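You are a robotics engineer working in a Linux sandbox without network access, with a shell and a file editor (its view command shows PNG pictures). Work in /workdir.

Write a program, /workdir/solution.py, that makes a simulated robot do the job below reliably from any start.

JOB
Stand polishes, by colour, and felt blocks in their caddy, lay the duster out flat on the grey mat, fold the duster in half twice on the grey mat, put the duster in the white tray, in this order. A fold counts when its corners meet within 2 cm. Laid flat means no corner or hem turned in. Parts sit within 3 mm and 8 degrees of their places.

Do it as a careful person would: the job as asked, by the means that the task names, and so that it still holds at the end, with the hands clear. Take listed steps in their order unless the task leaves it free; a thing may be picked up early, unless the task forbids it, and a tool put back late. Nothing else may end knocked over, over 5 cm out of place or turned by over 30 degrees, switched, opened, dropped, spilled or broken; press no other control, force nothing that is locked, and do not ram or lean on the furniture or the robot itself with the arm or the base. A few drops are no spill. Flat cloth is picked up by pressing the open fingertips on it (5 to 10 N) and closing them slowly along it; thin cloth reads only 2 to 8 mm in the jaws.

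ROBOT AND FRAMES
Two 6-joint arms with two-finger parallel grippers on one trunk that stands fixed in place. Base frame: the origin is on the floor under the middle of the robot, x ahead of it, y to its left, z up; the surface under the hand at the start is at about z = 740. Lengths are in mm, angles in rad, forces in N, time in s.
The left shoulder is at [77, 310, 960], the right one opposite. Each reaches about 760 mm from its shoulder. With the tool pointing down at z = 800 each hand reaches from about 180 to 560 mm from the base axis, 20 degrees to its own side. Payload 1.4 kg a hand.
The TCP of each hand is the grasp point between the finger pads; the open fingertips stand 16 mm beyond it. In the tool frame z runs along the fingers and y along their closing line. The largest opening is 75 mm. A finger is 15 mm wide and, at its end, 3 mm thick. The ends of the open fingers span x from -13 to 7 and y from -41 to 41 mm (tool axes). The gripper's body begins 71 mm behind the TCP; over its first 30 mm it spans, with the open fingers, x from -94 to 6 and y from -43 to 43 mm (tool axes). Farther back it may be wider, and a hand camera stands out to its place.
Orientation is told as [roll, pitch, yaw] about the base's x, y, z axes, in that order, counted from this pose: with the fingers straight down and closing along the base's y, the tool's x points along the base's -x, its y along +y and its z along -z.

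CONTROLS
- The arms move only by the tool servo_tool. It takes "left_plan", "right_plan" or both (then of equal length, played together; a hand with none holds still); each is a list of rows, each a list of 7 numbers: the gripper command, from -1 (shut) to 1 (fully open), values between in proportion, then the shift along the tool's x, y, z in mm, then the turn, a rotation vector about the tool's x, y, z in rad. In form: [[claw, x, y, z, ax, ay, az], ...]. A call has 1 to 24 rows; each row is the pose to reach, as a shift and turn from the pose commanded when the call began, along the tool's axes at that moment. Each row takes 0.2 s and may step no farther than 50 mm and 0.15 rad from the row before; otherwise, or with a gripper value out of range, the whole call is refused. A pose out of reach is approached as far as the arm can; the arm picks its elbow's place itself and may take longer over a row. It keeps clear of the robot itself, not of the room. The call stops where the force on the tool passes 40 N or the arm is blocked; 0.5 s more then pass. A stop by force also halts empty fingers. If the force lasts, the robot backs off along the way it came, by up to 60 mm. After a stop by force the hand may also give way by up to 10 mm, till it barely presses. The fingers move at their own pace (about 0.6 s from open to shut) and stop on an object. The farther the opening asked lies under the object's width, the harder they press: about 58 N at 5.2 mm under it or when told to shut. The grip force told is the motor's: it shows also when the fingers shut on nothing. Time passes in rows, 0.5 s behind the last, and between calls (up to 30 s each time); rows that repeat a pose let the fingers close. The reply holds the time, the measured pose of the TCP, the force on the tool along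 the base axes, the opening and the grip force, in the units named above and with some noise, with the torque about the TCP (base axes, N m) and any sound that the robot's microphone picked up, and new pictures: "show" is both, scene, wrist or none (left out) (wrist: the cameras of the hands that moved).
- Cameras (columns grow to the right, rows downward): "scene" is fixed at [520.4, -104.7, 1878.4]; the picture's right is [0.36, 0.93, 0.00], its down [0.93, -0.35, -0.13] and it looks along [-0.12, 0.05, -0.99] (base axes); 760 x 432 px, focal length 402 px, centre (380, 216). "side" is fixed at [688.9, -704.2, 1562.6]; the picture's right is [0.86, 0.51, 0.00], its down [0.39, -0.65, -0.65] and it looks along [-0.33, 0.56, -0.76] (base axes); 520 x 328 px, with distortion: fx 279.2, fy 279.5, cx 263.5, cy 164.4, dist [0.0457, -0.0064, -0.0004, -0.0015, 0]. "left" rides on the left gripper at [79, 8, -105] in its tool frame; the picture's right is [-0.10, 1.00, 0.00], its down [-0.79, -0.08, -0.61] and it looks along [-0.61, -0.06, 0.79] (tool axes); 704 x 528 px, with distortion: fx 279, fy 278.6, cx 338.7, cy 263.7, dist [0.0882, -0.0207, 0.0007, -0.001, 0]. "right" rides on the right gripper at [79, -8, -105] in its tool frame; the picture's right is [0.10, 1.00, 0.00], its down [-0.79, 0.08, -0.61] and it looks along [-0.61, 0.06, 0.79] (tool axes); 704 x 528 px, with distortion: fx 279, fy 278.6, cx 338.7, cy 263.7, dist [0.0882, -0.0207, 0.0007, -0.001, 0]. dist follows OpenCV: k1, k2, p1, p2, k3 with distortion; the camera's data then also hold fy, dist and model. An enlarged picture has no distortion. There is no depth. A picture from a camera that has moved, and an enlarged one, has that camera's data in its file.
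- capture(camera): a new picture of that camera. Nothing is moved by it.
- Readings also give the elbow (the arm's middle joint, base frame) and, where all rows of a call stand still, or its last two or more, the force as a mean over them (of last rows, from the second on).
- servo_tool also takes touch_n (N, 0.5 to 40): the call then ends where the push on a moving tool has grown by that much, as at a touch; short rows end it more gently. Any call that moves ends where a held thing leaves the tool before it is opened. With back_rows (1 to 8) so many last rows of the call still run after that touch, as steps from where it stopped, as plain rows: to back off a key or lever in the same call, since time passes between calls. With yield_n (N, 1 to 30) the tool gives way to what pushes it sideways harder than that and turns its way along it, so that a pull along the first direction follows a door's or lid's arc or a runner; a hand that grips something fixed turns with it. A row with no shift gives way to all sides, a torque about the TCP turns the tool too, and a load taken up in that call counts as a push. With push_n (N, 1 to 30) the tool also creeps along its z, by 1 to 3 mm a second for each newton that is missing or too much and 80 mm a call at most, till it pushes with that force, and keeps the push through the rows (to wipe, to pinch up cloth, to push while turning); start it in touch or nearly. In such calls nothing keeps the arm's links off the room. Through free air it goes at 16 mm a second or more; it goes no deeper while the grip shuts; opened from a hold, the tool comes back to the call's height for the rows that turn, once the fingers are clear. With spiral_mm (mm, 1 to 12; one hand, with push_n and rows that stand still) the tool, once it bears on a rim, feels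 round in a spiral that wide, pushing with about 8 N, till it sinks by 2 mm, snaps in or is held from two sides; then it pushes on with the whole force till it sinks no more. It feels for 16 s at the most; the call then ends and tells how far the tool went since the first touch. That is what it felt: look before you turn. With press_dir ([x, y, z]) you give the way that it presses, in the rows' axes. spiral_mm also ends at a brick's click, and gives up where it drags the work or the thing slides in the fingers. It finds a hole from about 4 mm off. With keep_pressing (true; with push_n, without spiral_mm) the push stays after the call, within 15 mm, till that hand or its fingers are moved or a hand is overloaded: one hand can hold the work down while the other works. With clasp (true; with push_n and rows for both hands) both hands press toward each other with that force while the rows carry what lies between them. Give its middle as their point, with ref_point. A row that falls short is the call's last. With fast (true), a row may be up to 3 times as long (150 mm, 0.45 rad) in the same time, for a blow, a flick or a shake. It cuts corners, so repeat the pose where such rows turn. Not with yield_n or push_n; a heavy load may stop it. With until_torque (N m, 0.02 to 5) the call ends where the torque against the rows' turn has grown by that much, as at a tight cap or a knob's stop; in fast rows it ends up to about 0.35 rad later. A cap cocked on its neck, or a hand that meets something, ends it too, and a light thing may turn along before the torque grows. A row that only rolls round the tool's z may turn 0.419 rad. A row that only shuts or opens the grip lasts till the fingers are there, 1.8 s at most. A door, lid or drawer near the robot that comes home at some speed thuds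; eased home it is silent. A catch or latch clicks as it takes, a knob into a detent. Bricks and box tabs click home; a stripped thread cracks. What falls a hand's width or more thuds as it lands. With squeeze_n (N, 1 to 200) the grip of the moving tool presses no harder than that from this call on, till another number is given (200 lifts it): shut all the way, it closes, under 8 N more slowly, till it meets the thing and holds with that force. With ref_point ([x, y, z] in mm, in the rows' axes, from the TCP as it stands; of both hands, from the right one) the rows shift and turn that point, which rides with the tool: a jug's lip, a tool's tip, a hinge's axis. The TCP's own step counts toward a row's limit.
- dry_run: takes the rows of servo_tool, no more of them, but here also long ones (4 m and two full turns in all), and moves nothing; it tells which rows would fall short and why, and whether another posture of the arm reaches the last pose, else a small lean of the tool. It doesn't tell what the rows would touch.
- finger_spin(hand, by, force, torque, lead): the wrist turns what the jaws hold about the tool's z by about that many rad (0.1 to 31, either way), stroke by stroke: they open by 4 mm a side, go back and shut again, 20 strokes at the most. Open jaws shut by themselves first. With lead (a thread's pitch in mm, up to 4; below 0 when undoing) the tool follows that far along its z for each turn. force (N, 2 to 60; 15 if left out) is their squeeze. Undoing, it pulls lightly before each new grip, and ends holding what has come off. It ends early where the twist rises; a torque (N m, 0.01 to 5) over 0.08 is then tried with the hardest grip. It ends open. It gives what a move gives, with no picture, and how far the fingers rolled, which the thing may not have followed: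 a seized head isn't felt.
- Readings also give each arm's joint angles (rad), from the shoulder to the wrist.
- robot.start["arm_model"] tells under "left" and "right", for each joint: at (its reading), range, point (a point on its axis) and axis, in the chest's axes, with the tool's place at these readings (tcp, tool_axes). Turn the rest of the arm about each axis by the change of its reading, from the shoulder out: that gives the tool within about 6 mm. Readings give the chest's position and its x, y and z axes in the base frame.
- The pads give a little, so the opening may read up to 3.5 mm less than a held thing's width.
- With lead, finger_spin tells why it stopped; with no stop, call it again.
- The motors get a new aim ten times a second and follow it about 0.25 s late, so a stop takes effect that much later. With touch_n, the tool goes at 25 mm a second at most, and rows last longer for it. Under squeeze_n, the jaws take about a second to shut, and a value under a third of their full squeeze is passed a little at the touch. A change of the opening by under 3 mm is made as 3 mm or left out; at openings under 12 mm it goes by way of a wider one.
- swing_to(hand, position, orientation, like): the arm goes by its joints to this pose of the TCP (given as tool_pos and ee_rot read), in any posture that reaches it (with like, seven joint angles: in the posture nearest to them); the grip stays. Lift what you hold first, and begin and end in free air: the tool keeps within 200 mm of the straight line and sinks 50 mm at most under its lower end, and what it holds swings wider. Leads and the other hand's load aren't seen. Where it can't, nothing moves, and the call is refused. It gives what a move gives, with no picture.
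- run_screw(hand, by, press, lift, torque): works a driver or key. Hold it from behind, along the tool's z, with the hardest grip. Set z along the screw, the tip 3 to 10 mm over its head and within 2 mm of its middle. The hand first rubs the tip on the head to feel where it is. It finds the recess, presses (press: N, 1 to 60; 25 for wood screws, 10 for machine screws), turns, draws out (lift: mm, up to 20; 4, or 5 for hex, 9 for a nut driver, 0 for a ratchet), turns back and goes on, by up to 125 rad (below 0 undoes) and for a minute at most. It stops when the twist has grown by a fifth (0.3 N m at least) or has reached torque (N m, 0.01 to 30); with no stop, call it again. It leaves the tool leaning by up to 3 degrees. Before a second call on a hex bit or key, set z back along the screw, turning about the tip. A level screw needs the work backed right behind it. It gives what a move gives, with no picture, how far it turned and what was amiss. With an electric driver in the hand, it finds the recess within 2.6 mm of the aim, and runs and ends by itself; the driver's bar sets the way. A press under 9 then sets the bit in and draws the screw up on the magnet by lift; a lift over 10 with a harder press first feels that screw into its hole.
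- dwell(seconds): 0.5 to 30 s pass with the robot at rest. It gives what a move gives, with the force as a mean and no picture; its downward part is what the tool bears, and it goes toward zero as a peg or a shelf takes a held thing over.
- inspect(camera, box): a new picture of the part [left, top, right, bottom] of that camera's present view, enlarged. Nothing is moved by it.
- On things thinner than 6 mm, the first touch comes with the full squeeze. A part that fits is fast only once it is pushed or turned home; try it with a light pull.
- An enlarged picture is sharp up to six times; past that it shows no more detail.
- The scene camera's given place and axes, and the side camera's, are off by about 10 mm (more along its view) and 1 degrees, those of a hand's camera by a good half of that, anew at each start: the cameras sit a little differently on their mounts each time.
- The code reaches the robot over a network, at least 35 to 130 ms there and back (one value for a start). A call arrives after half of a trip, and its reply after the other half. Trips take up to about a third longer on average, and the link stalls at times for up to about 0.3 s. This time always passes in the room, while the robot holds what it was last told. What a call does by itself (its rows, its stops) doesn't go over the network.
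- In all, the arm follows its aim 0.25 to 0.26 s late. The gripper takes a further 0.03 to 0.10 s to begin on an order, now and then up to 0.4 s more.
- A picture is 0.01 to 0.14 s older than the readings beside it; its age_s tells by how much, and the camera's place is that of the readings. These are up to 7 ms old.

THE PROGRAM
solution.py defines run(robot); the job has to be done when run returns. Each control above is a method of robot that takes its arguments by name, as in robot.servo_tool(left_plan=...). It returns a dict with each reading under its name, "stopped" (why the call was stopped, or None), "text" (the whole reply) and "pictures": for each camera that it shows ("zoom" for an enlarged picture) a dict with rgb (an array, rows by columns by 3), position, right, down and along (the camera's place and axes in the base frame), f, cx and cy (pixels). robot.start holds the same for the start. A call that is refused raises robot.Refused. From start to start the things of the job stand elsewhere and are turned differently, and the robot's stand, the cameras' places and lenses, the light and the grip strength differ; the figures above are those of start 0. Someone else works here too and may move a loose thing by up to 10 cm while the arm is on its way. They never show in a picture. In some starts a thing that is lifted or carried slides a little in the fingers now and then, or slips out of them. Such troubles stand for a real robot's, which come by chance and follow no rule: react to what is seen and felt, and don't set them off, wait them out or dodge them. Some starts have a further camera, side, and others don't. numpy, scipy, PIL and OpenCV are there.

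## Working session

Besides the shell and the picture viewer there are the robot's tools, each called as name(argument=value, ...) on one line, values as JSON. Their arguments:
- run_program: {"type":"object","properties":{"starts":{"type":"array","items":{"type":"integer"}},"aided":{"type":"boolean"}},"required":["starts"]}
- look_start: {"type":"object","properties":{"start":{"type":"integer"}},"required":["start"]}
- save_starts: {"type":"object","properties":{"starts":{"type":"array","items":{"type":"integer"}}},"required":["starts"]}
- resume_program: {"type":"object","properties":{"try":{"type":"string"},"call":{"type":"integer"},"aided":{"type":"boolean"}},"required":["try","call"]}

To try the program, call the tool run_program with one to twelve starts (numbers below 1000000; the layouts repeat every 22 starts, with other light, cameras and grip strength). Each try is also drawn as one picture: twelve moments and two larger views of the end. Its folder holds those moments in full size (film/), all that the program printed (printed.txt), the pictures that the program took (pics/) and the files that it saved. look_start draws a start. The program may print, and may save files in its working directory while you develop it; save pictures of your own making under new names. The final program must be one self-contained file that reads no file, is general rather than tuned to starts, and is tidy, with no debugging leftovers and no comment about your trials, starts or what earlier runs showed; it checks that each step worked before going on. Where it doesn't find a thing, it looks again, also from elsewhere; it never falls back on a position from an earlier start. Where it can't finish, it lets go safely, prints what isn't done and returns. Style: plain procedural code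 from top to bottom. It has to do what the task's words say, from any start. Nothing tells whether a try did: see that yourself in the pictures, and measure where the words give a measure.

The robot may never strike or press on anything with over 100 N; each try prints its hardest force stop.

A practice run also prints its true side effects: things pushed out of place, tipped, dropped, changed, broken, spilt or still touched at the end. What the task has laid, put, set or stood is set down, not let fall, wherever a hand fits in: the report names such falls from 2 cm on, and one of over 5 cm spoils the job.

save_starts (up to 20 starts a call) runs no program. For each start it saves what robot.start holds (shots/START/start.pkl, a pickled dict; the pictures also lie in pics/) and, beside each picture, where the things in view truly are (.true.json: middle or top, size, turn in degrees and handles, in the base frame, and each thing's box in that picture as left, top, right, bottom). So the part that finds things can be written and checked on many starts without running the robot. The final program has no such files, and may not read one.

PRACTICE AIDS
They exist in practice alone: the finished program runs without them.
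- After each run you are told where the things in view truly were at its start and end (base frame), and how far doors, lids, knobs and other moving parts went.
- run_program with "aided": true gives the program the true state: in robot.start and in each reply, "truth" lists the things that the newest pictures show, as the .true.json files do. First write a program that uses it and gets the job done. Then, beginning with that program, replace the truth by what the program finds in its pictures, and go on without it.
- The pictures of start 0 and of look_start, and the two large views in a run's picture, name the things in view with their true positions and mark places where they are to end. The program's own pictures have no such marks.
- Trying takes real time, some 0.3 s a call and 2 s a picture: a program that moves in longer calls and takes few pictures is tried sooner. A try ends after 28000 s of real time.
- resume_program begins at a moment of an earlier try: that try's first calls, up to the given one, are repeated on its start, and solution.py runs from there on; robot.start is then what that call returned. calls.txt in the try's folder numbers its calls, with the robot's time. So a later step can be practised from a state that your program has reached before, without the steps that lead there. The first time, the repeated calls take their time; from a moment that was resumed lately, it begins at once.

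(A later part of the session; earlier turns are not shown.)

```bash
cd /workdir/dev; cat devutil.py e2.py e3.py; cat sh1.sh push.py build.py
```

```text
import pickle,numpy as np,core,cv2,time
np.set_printoptions(linewidth=200,suppress=True,precision=1)
LIMIT=[1e9]
class Spy:
    """Counts calls, keeps the newest truth, and logs."""
    def __init__(s,robot,n=0): s.r=robot;s.n=n;s.start=robot.start;s.Refused=robot.Refused;s.truth={};s.keep(robot.start);s.f=open('dev.txt','a');s.t=robot.start.get('time_s',0)
    def keep(s,r):
        seen=set()
        for t in r.get('truth') or []:
            k=t['name']+('2' if t['name'] in seen else '');seen.add(t['name']);s.truth[k]=t
    def __getattr__(s,name):
        def f(**kw):
            if s.t>LIMIT[0]: LIMIT[0]=1e9;raise core.Unfinished('dev time limit')
            r=getattr(s.r,name)(**kw);s.n+=1;s.keep(r);s.t=r.get('time_s',s.t)
            if r.get('stopped') or 'out of reach' in r['text'] or 'sound' in r['text']:
                log('call',s.n,name,'stopped:',r.get('stopped'),[l for l in r['text'].split('\n') if 'reach' in l or 'sound' in l])
            return r
        return f
def log(*a):
    s=core.STATE.get('robot')
    with open('dev.txt','a') as f: print('[%s %.0f]'%(getattr(s,'n','-'),getattr(s,'t',0)),*a,file=f)
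def begin(robot):
    core.STATE.clear();core.ARMS.clear()
    core.STATE.update(robot=Spy(robot),reply=robot.start)
def save(name):
    S={k:v for k,v in core.STATE.items() if k!='robot'}
    pickle.dump((S,core.ARMS,core.STATE['robot'].n,core.STATE['robot'].truth),open(name+'.pkl','wb'));log('saved',name)
def load(robot,path):
    S,A,n,truth=pickle.load(open(path,'rb'))
    core.STATE.clear();core.ARMS.clear();core.STATE.update(S);core.ARMS.update(A)
    if robot is not None:
        core.STATE['robot']=Spy(robot,n);truth.update(core.STATE['robot'].truth);core.STATE['robot'].truth=truth
def to_w(p):
    """true base frame -> the program's mat frame"""
    m=core.STATE['robot'].truth['grey mat']
    return core.apply(core.STATE['mat'],np.array(p,float)-m['top'])
def tool_text(h):
    r=core.STATE['reply'];T=core.where(h)
    return '%s tip %s w %.1f F %s lag %s'%(h,core.apply(T,[0,0,16]),core.width(h),np.array(r[h+'_force']),core.gap(core.ARMS[h]['command'],core.read_pose(h))[:3])
SN=[0]
def snap(name,low=None,high=None,hand=None):
    m=core.STATE['mat'][:2,3]
    low=m+[-270,-560] if low is None else np.array(low);high=m+[260,240] if high is None else np.array(high)
    v=core.scene_view(low,high)
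    im=core.from_above(v,v['rgb'],core.plan_grid(low,high,742,1.3))[0]
    SN[0]+=1;cv2.imwrite('s%02d_%s.png'%(SN[0],name),im[...,::-1])
    d=core.STATE['robot'].truth.get('duster')
    if d: log(name,'corners',(to_w(d['own_corners'])-[m[0],m[1],742]).round().astype(int).tolist(),d['top_z'],d['lies_open'])
def wsnap(name,hand):
    v=core.hand_view(hand);SN[0]+=1;cv2.imwrite('s%02d_%s.png'%(SN[0],name),v['rgb'][:408,44:660,::-1])
def corners(): return to_w(core.STATE['robot'].truth['duster']['own_corners'])
from exp import *
def sliding_paths(hand,spots):
    for swing in (0,.4,-.4,.8,-.8,1.2,-1.2):
        path=[]
        for p in spots:
            tools=(tip_pose(at(p,CLOTH_Z+1),bearing_to(hand,p)-SIDE[hand]*swing,t) for t in (.55,.65,.45,.72,.35,.25))
            path.append(next((T for T in tools if workable(hand,[T],0)),None))
            if path[-1] is None: break
        else: yield swing,path
def plan_turn(d,along=120,across=50,ex=-15):
    m=STATE['mat'][:2,3];c=d['corners']
    u=unit(c[2]+c[3]-c[0]-c[1]);n=np.array([u[1],-u[0]]);total=-heading(u)
    goal=np.array([m[0]+ex,np.clip(55,m[1]-70,m[1]+70)]);best=None
    P={}
    for h in HANDS:
        r=SIDE[h]*(u*along-n*across)
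        P[h]=list(sliding_paths(h,[d['middle']+(goal-d['middle'])*[min(1,s*2.5),s**3]+rot(UP*total*s)[:2,:2]@r for s in np.linspace(0,1,9)]))
    opts=[(min(min(gap_between_arms({'left':a[k],'right':b[k]},0) for k in (6,8)),70)-12*(abs(sa)+abs(sb)),sa,sb,a,b) for sa,a in P['left'] for sb,b in P['right']]
    return max(opts,key=lambda o:o[0]) if opts else [len(P[h]) for h in HANDS]
def turn3(force=5,**k):
    d=see_duster();sc,sa,sb,a,b=plan_turn(d,**k);log('turn',round(sc),sa,sb);P={'left':a,'right':b}
    hover({h:P[h][0] for h in HANDS},0);press_down({h:P[h][0] for h in HANDS},force)
    follow({h:[pressing(h,T,force) for T in P[h][1:]] for h in HANDS},10)
    move({h:[P[h][-1],shifted(P[h][-1],UP*30)] for h in HANDS},8);park(*HANDS);msnap('turned');log('T',errs());log(cloth_text(see_duster()))
def tipxy(h,tilt=.62): return apply(where(h),tip_point(tilt))[:2]
def rollof(h): 
    y=where(h)[:3,1];return np.degrees(y[2]*np.sign(y[0]))
def mirror(p,a,b):
    n=unit(b-a)[::-1]*[1,-1];return p-2*((p-a)@n)*n
REC=[]
def ptrial2(op=44,force=6,opl=50,ins=18,insl=20,rate=4.5,final=False,tilt=.62,endx=-110,level=False,bias={'left':0,'right':0}):
    m=STATE['mat'][:2,3];d=see_duster();c=d['corners'];c0=corners()[:,:2]
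    tr=unit(c[1]-c[0]);across=np.array([-tr[1],tr[0]]);mids={'right':c[:2].mean(0),'left':.6*c[:2].mean(0)+.4*c[2:].mean(0)}
    G={};P={};O={'left':opl,'right':op};S={}
    for h,side in (('right',d['sides'][0]),('left',d['sides'][2])):
        inw=-SIDE[h]*across;st=S[h]=side[np.abs((side-mids[h])@tr-bias[h]).argmin()]+inw*(ins if h=='right' else insl)
        G[h]=best_tilt(h,at(st,744),heading(inw),tilt,O[h],.5,.76)
    set_jaws(O);travel({h:raised(h,shifted(G[h],at(SIDE[h]*across*40,0)),900) for h in HANDS});travel({h:raised(h,shifted(G[h],at(SIDE[h]*across*10,0)),830) for h in HANDS})
    press_down(G,force)
    r0=[rollof(h) for h in HANDS]
    if level:
        for _ in range(2):
            play({h:[leaned(ARMS[h]['command'],apply(read_pose(h),[0,0,16]),tr,-np.radians(rollof(h)))] for h in HANDS})
    r1=[rollof(h) for h in HANDS];t0={h:tipxy(h) for h in HANDS};w0=[width(h) for h in HANDS]
    for h in HANDS: set_jaws({h:0},int(op/rate))
    t1={h:tipxy(h) for h in HANDS};r2=[rollof(h) for h in HANDS]
    v=scene_view(d['outline'].min(0)-25,d['outline'].max(0)+25);c1=tb()
    far=np.argsort(-c0[:,0]);B=[i for i in far if i in (0,1)];T=[i for i in far if i in (2,3)]
    g=(c1-c0)@tr
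    pe=[c1[X[0]]-mirror(c1[X[1]],t1['left'],t1['right']) for X in (B,T)]
    txt='PT W %.1f %.1f roll %s %s tip0 %s tip1 %s gB %s gT %s pred %s'%(width('left'),width('right'),np.array(r0),np.array(r1),np.array([(t0[h]-S[h])@tr for h in HANDS]),np.array([(t1[h]-S[h])@tr for h in HANDS]),g[B].round(),g[T].round(),np.round(pe).astype(int).tolist())
    rec=dict(view=v,before=d,c0=c0,c1=c1,t0=t0,t1=t1,S=S,r=[r0,r1,r2],w=[w0,[width(h) for h in HANDS]],tools={h:where(h) for h in HANDS},B=B,T=T,m=m,tr=tr);REC.append(rec)
    ok=2.3<width('right')<6.5 and width('left')>1.5
    if ok and (final==1 or final==2 and np.abs(pe).max()<8):
        for h in HANDS: P[h]=fold_path(h,S[h],S[h]+[m[0]+endx-d['middle'][0],0],heading(-SIDE[h]*across),tilt,tr)
        move({h:[shifted(G[h],UP*15)] for h in HANDS},10);move(P,15);rec['down']=tb();let_go(*HANDS);final=True
    else:
        final=False;set_jaws({h:O[h]+6 for h in HANDS},8);move({h:[shifted(G[h],UP*40)] for h in HANDS},10)
    move({h:[shifted(where(h),at(SIDE[h]*across*60,20))] for h in HANDS});park(*HANDS)
    e=rec['end']=tb();rec['final']=final
    log(txt,'B-T',np.round([e[B[0]]-e[T[0]],e[B[1]]-e[T[1]]]).astype(int).tolist())
    if final: msnap('fold2');log('F2 down',I([rec['down'][X[0]]-rec['down'][X[1]] for X in (B,T)]),'got',np.round([e[X[0]]-e[X[1]] for X in (B,T)]).astype(int).tolist(),'max %.1f'%max(np.linalg.norm(a-b) for a in e for b in e));save('fold2')
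    pickle.dump(REC,open('rec.pkl','wb'))
    return final
def bulge(side):
    return (side[len(side)*2//5:len(side)*3//5].mean(0)-side[0])@(unit(side[-1]-side[0])[::-1]*[1,-1])
def plan1(cloth,way,far=50,inset=8,wish=.55):
    corners,middle=cloth['corners'],STATE['mat'][:2,3]
    ends={'right':corners[:2].mean(0),'left':corners[2:].mean(0)}
    across=unit(ends['left']-ends['right']);trailing=-way*np.array([across[1],-across[0]])
    grips,paths={},{}
    for hand,side in (('right',cloth['sides'][0]),('left',cloth['sides'][2])):
        inward=-SIDE[hand]*across
        start=side[np.argsort(np.abs((side-ends[hand])@trailing))[:7]].mean(0)+inset*inward
        end=start+middle+[far if way>0 else -125,0]-cloth['middle']
        grips[hand]=best_tilt(hand,at(start,CLOTH_Z),heading(inward),wish,36,.4,.76)
        for tilt in (wish,.65,.72,.45):
            paths[hand]=fold_path(hand,start,end,heading(inward),tilt,trailing)
            if paths[hand]: break
    return grips,paths
def fold1c():
    d=see_duster();way=1 if bulge(d['sides'][1])>bulge(d['sides'][3]) else -1
    G,P=plan1(d,way);c0=corners();hover(G,36);press_down(G,7);F=[STATE['reply'][h+'_force'][2] for h in HANDS];t0=[tipxy(h)-apply(G[h],[7,0,16])[:2] for h in HANDS]
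    set_jaws({h:0 for h in HANDS},8);tb();g=(corners()-c0)[:,0];move({h:[shifted(G[h],UP*15)] for h in HANDS},10)
    log('W1',way,[width(h) for h in HANDS],'F',F,'tip',np.round(t0).astype(int).tolist(),'g',g.round());move(P,15);let_go(*HANDS);park(*HANDS);msnap('fold1');log('F1',errs())
    STATE['open']='left' if way>0 else 'right'
def fold2c(op=40,opc=40,force=6,ins=6.5,insc=20,tilt=.62,endx=-110,order='S',share=.3,look=False):
    m=STATE['mat'][:2,3];d=see_duster();c=d['corners'];c0=corners()[:,:2]
    o=STATE['open'];oc=c[:2] if o=='right' else c[:1:-1];cc=c[2:] if o=='right' else c[:2]
    tr=unit(oc[1]-oc[0]);across=np.array([-tr[1],tr[0]])
    G={};P={};S={};O={h:op if h==o else opc for h in HANDS}
    for h,side in (('right',d['sides'][0]),('left',d['sides'][2])):
        mid=oc.mean(0)+(h!=o)*share*(cc.mean(0)-oc.mean(0))
        inw=-SIDE[h]*across;st=S[h]=side[np.argsort(np.abs((side-mid)@tr))[:7]].mean(0)+inw*(ins if h==o else insc)
        G[h]=best_tilt(h,at(st,743 if h==o else 744),heading(inw),tilt,O[h],.5,.76)
        P[h]=fold_path(h,st,st+[m[0]+endx-d['middle'][0],0],heading(inw),tilt,tr)
    set_jaws(O);travel({h:raised(h,shifted(G[h],at(SIDE[h]*across*40,0)),900) for h in HANDS});travel({h:raised(h,shifted(G[h],at(SIDE[h]*across*10,0)),830) for h in HANDS})
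    press_down(G,force)
    r0=[rollof(h) for h in HANDS];t0={h:tipxy(h) for h in HANDS}
    for hs in {'S':[HANDS],'O':[[o],[h for h in HANDS if h!=o]],'C':[[h for h in HANDS if h!=o],[o]]}[order]: set_jaws({h:0 for h in hs},9)
    t1={h:tipxy(h) for h in HANDS};w=[width(h) for h in HANDS]
    v=scene_view(d['outline'].min(0)-25,d['outline'].max(0)+25);c1=tb()
    far=np.argsort(-c0[:,0]);lo=(2,3) if o=='left' else (0,1);B=[i for i in far if i in lo];T=[i for i in far if i not in lo]
    g=(c1-c0)@tr;I=lambda x:np.round(x).astype(int).tolist()
    log('PT0 B-T',I([c0[B[0]]-c0[T[0]],c0[B[1]]-c0[T[1]]]),'W',w,'roll',np.array(r0),'tip0',I([t0[h]-S[h] for h in HANDS]),'tip1',I([(t1[h]-S[h])@tr for h in HANDS]),'gB',I(g[B]),'gT',I(g[T]),'pred',I([c1[X[0]]-mirror(c1[X[1]],t1['left'],t1['right']) for X in (B,T)]))
    rec=dict(view=v,before=d,c0=c0,c1=c1,t0=t0,t1=t1,S=S,w=w,tools={h:where(h) for h in HANDS},B=B,T=T,m=m,tr=tr)
    move({h:[shifted(G[h],UP*15)] for h in HANDS},10)
    if look: zsnap('up',o);STATE['wc']=None;zsnap('upc',[h for h in HANDS if h!=o][0]);STATE['wc']=None
    move(P,15);rec['down']=tb();w=[width(h) for h in HANDS];let_go(*HANDS)
    move({h:[shifted(where(h),at(SIDE[h]*across*60,20))] for h in HANDS});park(*HANDS)
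    msnap('fold2');e=rec['end']=corners()[:,:2];pickle.dump(rec,open('rec.pkl','wb'))
    log('F2 down',I([rec['down'][X[0]]-rec['down'][X[1]] for X in (B,T)]),'got',I([e[X[0]]-e[X[1]] for X in (B,T)]),'B-T',I([e[B[0]]-e[T[0]],e[B[1]]-e[T[1]]]),w,'max %.1f'%max(np.linalg.norm(a-b) for a in e for b in e));save('fold2')
def fold2d(s,op=40,opc=40,force=6,fc=6,ins=6.5,insc=20,tilt=.62,tc=.62,endx=-110,order='S',share=.3,kind='along',bias=3,spread=0,rollin=0,look=True):
    m=STATE['mat'][:2,3];d=see_duster();c=d['corners'];c0=corners()[:,:2]
    o=STATE['open'];k=[h for h in HANDS if h!=o][0];oc=c[:2] if o=='right' else c[:1:-1];cc=c[2:] if o=='right' else c[:2]
    tr=unit(oc[1]-oc[0]);across=np.array([-tr[1],tr[0]])
    G={};G1={};P={};S={};O={o:op,k:opc};F={o:force,k:fc}
    for h,side in (('right',d['sides'][0]),('left',d['sides'][2])):
        mid=oc.mean(0)+(h!=o)*share*(cc.mean(0)-oc.mean(0))+tr*bias
        inw=-SIDE[h]*across;st=S[h]=side[np.argsort(np.abs((side-mid)@tr))[:7]].mean(0)+inw*(ins if h==o else insc)
        en=st+[m[0]+endx-d['middle'][0],0]
        if h==k and kind=='across':
            c_=at(st-inw*opc/2,744.3);G[h]=leaned(best_tilt(h,c_,heading(tr),tc,opc,.2,.76),c_,inw,-.02);G1[h]=shifted(G[h],at(inw*(opc/2-1),0))
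            P[h]=fold_path(h,st-inw*spread,en-inw*spread,heading(tr),.3,tr)
            P[h]=[leaned(T,apply(T,[0,0,16]),inw,rollin*min(1,(i+1)/3)) for i,T in enumerate(P[h])]
        else:
            t=tilt if h==o else tc
            G[h]=G1[h]=best_tilt(h,at(st,743 if h==o else 744),heading(inw),t,O[h],.3,.76)
            P[h]=fold_path(h,st-inw*spread*(h==k),en-inw*spread*(h==k),heading(inw),t,tr)
    log('gap',round(gap_between_arms(G,40)),[round(gap_between_arms({h:P[h][i] for h in HANDS},0)) for i in (3,9)])
    set_jaws(O);travel({h:raised(h,shifted(G[h],at(SIDE[h]*across*40,0)),900) for h in HANDS});travel({h:raised(h,shifted(G[h],at(SIDE[h]*across*10,0)),830) for h in HANDS})
    press_down(G,force)
    if fc!=force: follow({k:[pressing(k,G[k],fc)]},8)
    for hs in {'S':[HANDS],'O':[[o],[k]],'C':[[k],[o]]}[order]:
        n=int(max(O[h] for h in hs)/4.5);u=np.r_[np.linspace(0,1,n+1)[1:],1]
        play({h:[blend(pressing(h,G[h],F[h]),pressing(h,G1[h],F[h]),x) for x in u] for h in hs},{h:O[h]*(1-u) for h in hs})
    t1={h:tipxy(h) for h in HANDS};w=[width(h) for h in HANDS];c1=tb()
    far=np.argsort(-c0[:,0]);lo=(2,3) if o=='left' else (0,1);B=[i for i in far if i in lo];T=[i for i in far if i not in lo]
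    g=(c1-c0)@tr;I=lambda x:np.round(x).astype(int).tolist()
    log('PT W',w,'gB',I(g[B]),'gT',I(g[T]),'pred',I([c1[X[0]]-mirror(c1[X[1]],t1['left'],t1['right']) for X in (B,T)]))
    move({h:[shifted(G1[h],UP*15)] for h in HANDS},10)
    if look: zsnap('upc',k);STATE['wc']=None
    move({h:P[h][:4] for h in HANDS},15);tb();z=corners()[:,2]
    if look: zsnap('hang',k);STATE['wc']=None
    move({h:P[h][4:] for h in HANDS},15);w=[width(h) for h in HANDS]
    if look: zsnap('down',k);STATE['wc']=None
    let_go(*HANDS)
    move({h:[shifted(where(h),at(SIDE[h]*across*60,20))] for h in HANDS});park(*HANDS)
    msnap('fold2');e=corners()[:,:2]
    log('F2 hang',I([z[X[0]]-z[X[1]] for X in (B,T)]),'got',I([e[X[0]]-e[X[1]] for X in (B,T)]),w,'max %.1f'%max(np.linalg.norm(a-b) for a in e for b in e));save('fold2')
from p1 import *
I=lambda x:np.round(x).astype(int).tolist()
def spread(): e=corners()[:,:2];return max(np.linalg.norm(a-b) for a in e for b in e)
def fold2e(op=64,opc=64,force=8,ins=18,insc=15,tilt=.62,way=1,order='S',bias=0,look=True,pull=0):
    m=STATE['mat'][:2,3];d=see_duster();c=d['corners'];c0=corners()[:,:2]
    o=STATE['open'];k=[h for h in HANDS if h!=o][0];oc=c[:2] if o=='right' else c[:1:-1];cc=c[2:] if o=='right' else c[:2]
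    ax=unit(oc[1]-oc[0]);across=np.array([-ax[1],ax[0]]);tr=-way*ax
    G={};P={};S={};O={o:op,k:opc}
    for dy in (-70,-40,-10,20,50):
      for h,side in (('right',d['sides'][0]),('left',d['sides'][2])):
        mid=oc.mean(0)+(h!=o)*.3*(cc.mean(0)-oc.mean(0))+ax*bias
        inw=-SIDE[h]*across;st=S[h]=side[np.argsort(np.abs((side-mid)@ax))[:7]].mean(0)+inw*(ins if h==o else insc)
        en=st+m+[15 if way>0 else -110,dy]-d['middle']
        G[h]=best_tilt(h,at(st,744),heading(inw),tilt,O[h],.3,.76)
        P[h]=fold_path(h,st-inw*pull,en-inw*pull,heading(inw),tilt,tr)
      if all(P.values()): break
    set_jaws(O);travel({h:raised(h,shifted(G[h],at(SIDE[h]*across*40,0)),900) for h in HANDS});travel({h:raised(h,shifted(G[h],at(SIDE[h]*across*10,0)),830) for h in HANDS})
    press_down(G,force)
    for hs in {'S':[HANDS],'O':[[o],[k]],'C':[[k],[o]]}[order]: set_jaws({h:0 for h in hs},int(max(O[h] for h in hs)/4.5))
    t1={h:tipxy(h) for h in HANDS};w=[width(h) for h in HANDS];c1=tb()
    far=np.argsort(-c0[:,0]);lo=(2,3) if o=='left' else (0,1);B=[i for i in far if i in lo];T=[i for i in far if i not in lo]
    g=(c1-c0)@ax
    log('PT dy',dy,'B-T',I([c0[B[0]]-c0[T[0]],c0[B[1]]-c0[T[1]]]),'W',w,'gB',I(g[B]),'gT',I(g[T]),'pred',I([c1[X[0]]-mirror(c1[X[1]],t1['left'],t1['right']) for X in (B,T)]))
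    move({h:[shifted(G[h],UP*15)] for h in HANDS},10)
    move({h:P[h][:4] for h in HANDS},15);tb();z=corners()[:,2]
    if look: wsnap('hang',k)
    move({h:P[h][4:] for h in HANDS},15);w=[width(h) for h in HANDS];e0=tb()
    let_go(*HANDS)
    move({h:[shifted(where(h),at(SIDE[h]*across*60,20))] for h in HANDS});park(*HANDS)
    csnap('fold2');e=corners()[:,:2]
    log('F2 hang',I([z[X[0]]-z[X[1]] for X in (B,T)]),'down',I([e0[X[0]]-e0[X[1]] for X in (B,T)]),'got',I([e[X[0]]-e[X[1]] for X in (B,T)]),'B-T',I(e[B[0]]-e[T[0]]),w,'max %.1f'%spread());save('fold2')
def csnap(name,r=125):
    tb();c=to_w(STATE['robot'].truth['duster']['centre'])[:2];v=scene_view(c-r,c+r)
    im=from_above(v,v['rgb'],plan_grid(c-r,c+r,745,r/125*.85))[0][...,::-1].copy()
    for p in corners(): cv2.circle(im,tuple(np.round((p[:2]-c+r)[::-1]/(r/125*.85)).astype(int).tolist()),2,(255,0,0),-1)
    SN[0]+=1;cv2.imwrite('s%02d_%s.png'%(SN[0],name),im)
def true_tray():
    t=STATE['robot'].truth['white tray'];return to_w(t['top'])[:2],wrapped(np.radians(t['yaw'])+yaw_of(STATE['mat']),np.pi/2)
def transfer(op=64,s=42,force=8,high=50,back=25):
    h='right';d=see_duster();c=d['corners'];ty,yaw=true_tray();u=unit(c[1]-c[3]);v=direction(yaw-np.pi/4)
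    st=c[1]-u*s;L=np.linalg.norm(c[1]-c[3]);G=best_tilt(h,at(st,746),heading(u),.45,op,.2,.76)
    en=ty+v*(L/2-s-back);rim=ty-v*141
    hover({h:G},op);press_down({h:G},force);set_jaws({h:0},int(op/4.5));w=width(h);move({h:[shifted(G,UP*12)]},10)
    log('TR W',w,width(h),'spread %.1f'%(tb() is None or spread()))
    pts=[(st+u*15,765),((st+u*15+rim-v*45)/2,775),(rim-v*45,765+high*.8),(rim,765+high),((rim+en)/2,765+high),(en-v*15,785),(en,770)]
    path=[best_tilt(h,at(p,z),heading(u)+wrapped(heading(v)-heading(u))*min(1,i/2),.5,0,.2,1.0) for i,(p,z) in enumerate(pts)]
    move({h:path[:4]},12);csnap('rim',170);move({h:path[4:]},12);log('TR in',width(h),'spread %.1f'%(tb() is None or spread()))
    move({h:[best_tilt(h,at(en,754),heading(v),.5,0,.2,1.0)]},6);set_jaws({h:45},6);move({h:[shifted(where(h),UP*45-at(v*25,0))]},12);park(h)
    csnap('tray',150);t2=true_tray();log('TR end spread %.1f'%spread(),I(corners()-at(t2[0],744)),'tray moved',I(t2[0]-ty),STATE['robot'].truth['duster']['top_z']);save('tray')
def corner_grip(h,corner,inward,s,op):
    """tool for a pinch on the diagonal, s from the corner"""
    p=corner+inward*s;b=bearing_to(h,p);ys=[heading(inward)+k*np.pi/2 for k in range(4)]
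    for y in sorted(ys,key=lambda y:abs(wrapped(y-b))):
        for t in (.5,.6,.4,.7,.3):
            T=tip_pose(at(p,CLOTH_Z),y,t)
            if workable(h,[T,shifted(T,UP*40)],op): return T,y,t
def shake(side,s=32,op=32,top=1050):
    m=STATE['mat'][:2,3];d=see_duster();c=d['corners'];ks={'right':0,'left':3} if side==3 else {'right':1,'left':2};way=-1 if side==3 else 1
    G={};P={};E={}
    for h,k in ks.items():
        inw=unit(unit(c[k-1]-c[k])+unit(c[k-3]-c[k]));G[h],y,t=corner_grip(h,c[k],inw,s,op);st=c[k]+inw*s
        en=m-[10,0]+SQUARE[k]-unit(SQUARE[k])*(s+2);y+=wrapped(heading(-SQUARE[k])-heading(inw));tr=np.array([-way,0.])
        spots=[at(st,790),at(st+tr*60,880),at(en+tr*200,980),at(en+tr*300,top),at(en+tr*300,top+10),at(en+tr*260,1015),at(en+tr*190,960),at(en+tr*110,880),at(en+tr*50,810),at(en+tr*15,772),at(en,764)]
        P[h]=[]
        for p in spots:
            o=[leaned(tip_pose(p,y,t),p,direction(bearing_to(h,p)),a) for a in (0,.15,.3,.45,.6,.75,.9,-.15,-.3)];P[h].append(next((T for T in o if workable(h,[T],0)),None))
        E[h]=tip_pose(at(en,CLOTH_Z+1),y,t);E[h]=E[h] if workable(h,[E[h]],0) else shifted(P[h][-1],-UP*20)
    log('SH plan',side,[[T is not None for T in P[h]].count(False) for h in HANDS])
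    if any(T is None for h in HANDS for T in P[h]): return
    pinch(G,op);log('SH W',[width(h) for h in HANDS])
    move({h:P[h][:5] for h in HANDS},20);STATE['robot'].dwell(seconds=.5);tb();log('SH hang',I(corners()[:,2]),[width(h) for h in HANDS]);move({h:P[h][5:] for h in HANDS},15)
    follow({h:[reading_for(h,E[h]),pressing(h,E[h],4)] for h in HANDS},6);set_jaws({h:op+4 for h in HANDS},7);move({h:[shifted(E[h],UP*35)] for h in HANDS},10);park(*HANDS);msnap('shake');log('SH',cloth_text(see_duster()),blunt(see_duster()))
def blunt(d):
    out=[]
    for k in range(4):
        L=[]
        for side in (d['sides'][k],d['sides'][k-1][::-1]):
            r=np.linalg.norm(side-side[0],axis=1);q=side[(r>35)&(r<90)]
            if len(q)<5: return None
            L.append((q.mean(0),np.linalg.svd(q-q.mean(0))[2][0]))
        t=np.linalg.lstsq(np.c_[L[0][1],-L[1][1]],L[1][0]-L[0][0],rcond=None)[0];x=L[0][0]+t[0]*L[0][1]
        out.append(round(float(np.linalg.norm(d['outline']-x,axis=1).min()),1))
    return out
def lay2(n=4):
    m=STATE['mat'][:2,3]
    for it in range(n+1):
        d=see_duster();log('L',cloth_text(d),blunt(d),STATE['robot'].truth['duster']['lies_open'])
        if lies_flat(d) and on_mat(d['outline'],8) and abs(turn_of(d['corners']))<.1: return True
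        if it==n: return False
        if abs(d['middle'][1]-m[1])>75: drag_onto_mat(d)
        else: pull_corners(d)
# usage: sh1.sh n cols [w h]: log and pictures of the newest n runs
cd /workdir; ds=$(ls runs | sort -V | tail -$1); date +%H:%M
for d in $ds; do echo == $d; grep -vE "saved|${5:-zzz}" runs/$d/dev.txt | cut -d']' -f2- | cut -c1-170; tail -3 runs/$d/printed.txt | cut -c1-200; done; cd dev; rm -f ../out/a.png; python3 - $2 ${3:-360} ${4:-270} "${6:-.}" $ds <<'P'
import sys,glob,re
from mont import *
W,H=int(sys.argv[2]),int(sys.argv[3])
fs=[f for r in sys.argv[5:] for f in sorted(glob.glob('/workdir/runs/'+r+'/s[0-9]*.png')) if re.search(sys.argv[4],f.split('/')[-1])]
def fit(i): s=min(W/i.shape[1],H/i.shape[0]);return cv2.resize(i,None,fx=s,fy=s,interpolation=cv2.INTER_AREA)
if fs: mont([fit(cv2.imread(f)) for f in fs],int(sys.argv[1]),'/workdir/out/a.png',1,[f.split('/')[-2].split('start')[1]+' '+f.split('/')[-1][4:-4] for f in fs])
P
import sys,glob,os
for f in glob.glob('/workdir/dev/q/*'): os.remove(f)
for i,a in enumerate(sys.argv[1:]): open('/workdir/dev/q/%02d.todo'%i,'w').write('dict(%s)'%a)
import glob
src=''.join(open(f).read() for f in sorted(glob.glob('/workdir/dev/src/*.py')))
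open('/workdir/dev/core.py','w').write(src.rstrip()+'\n')
```

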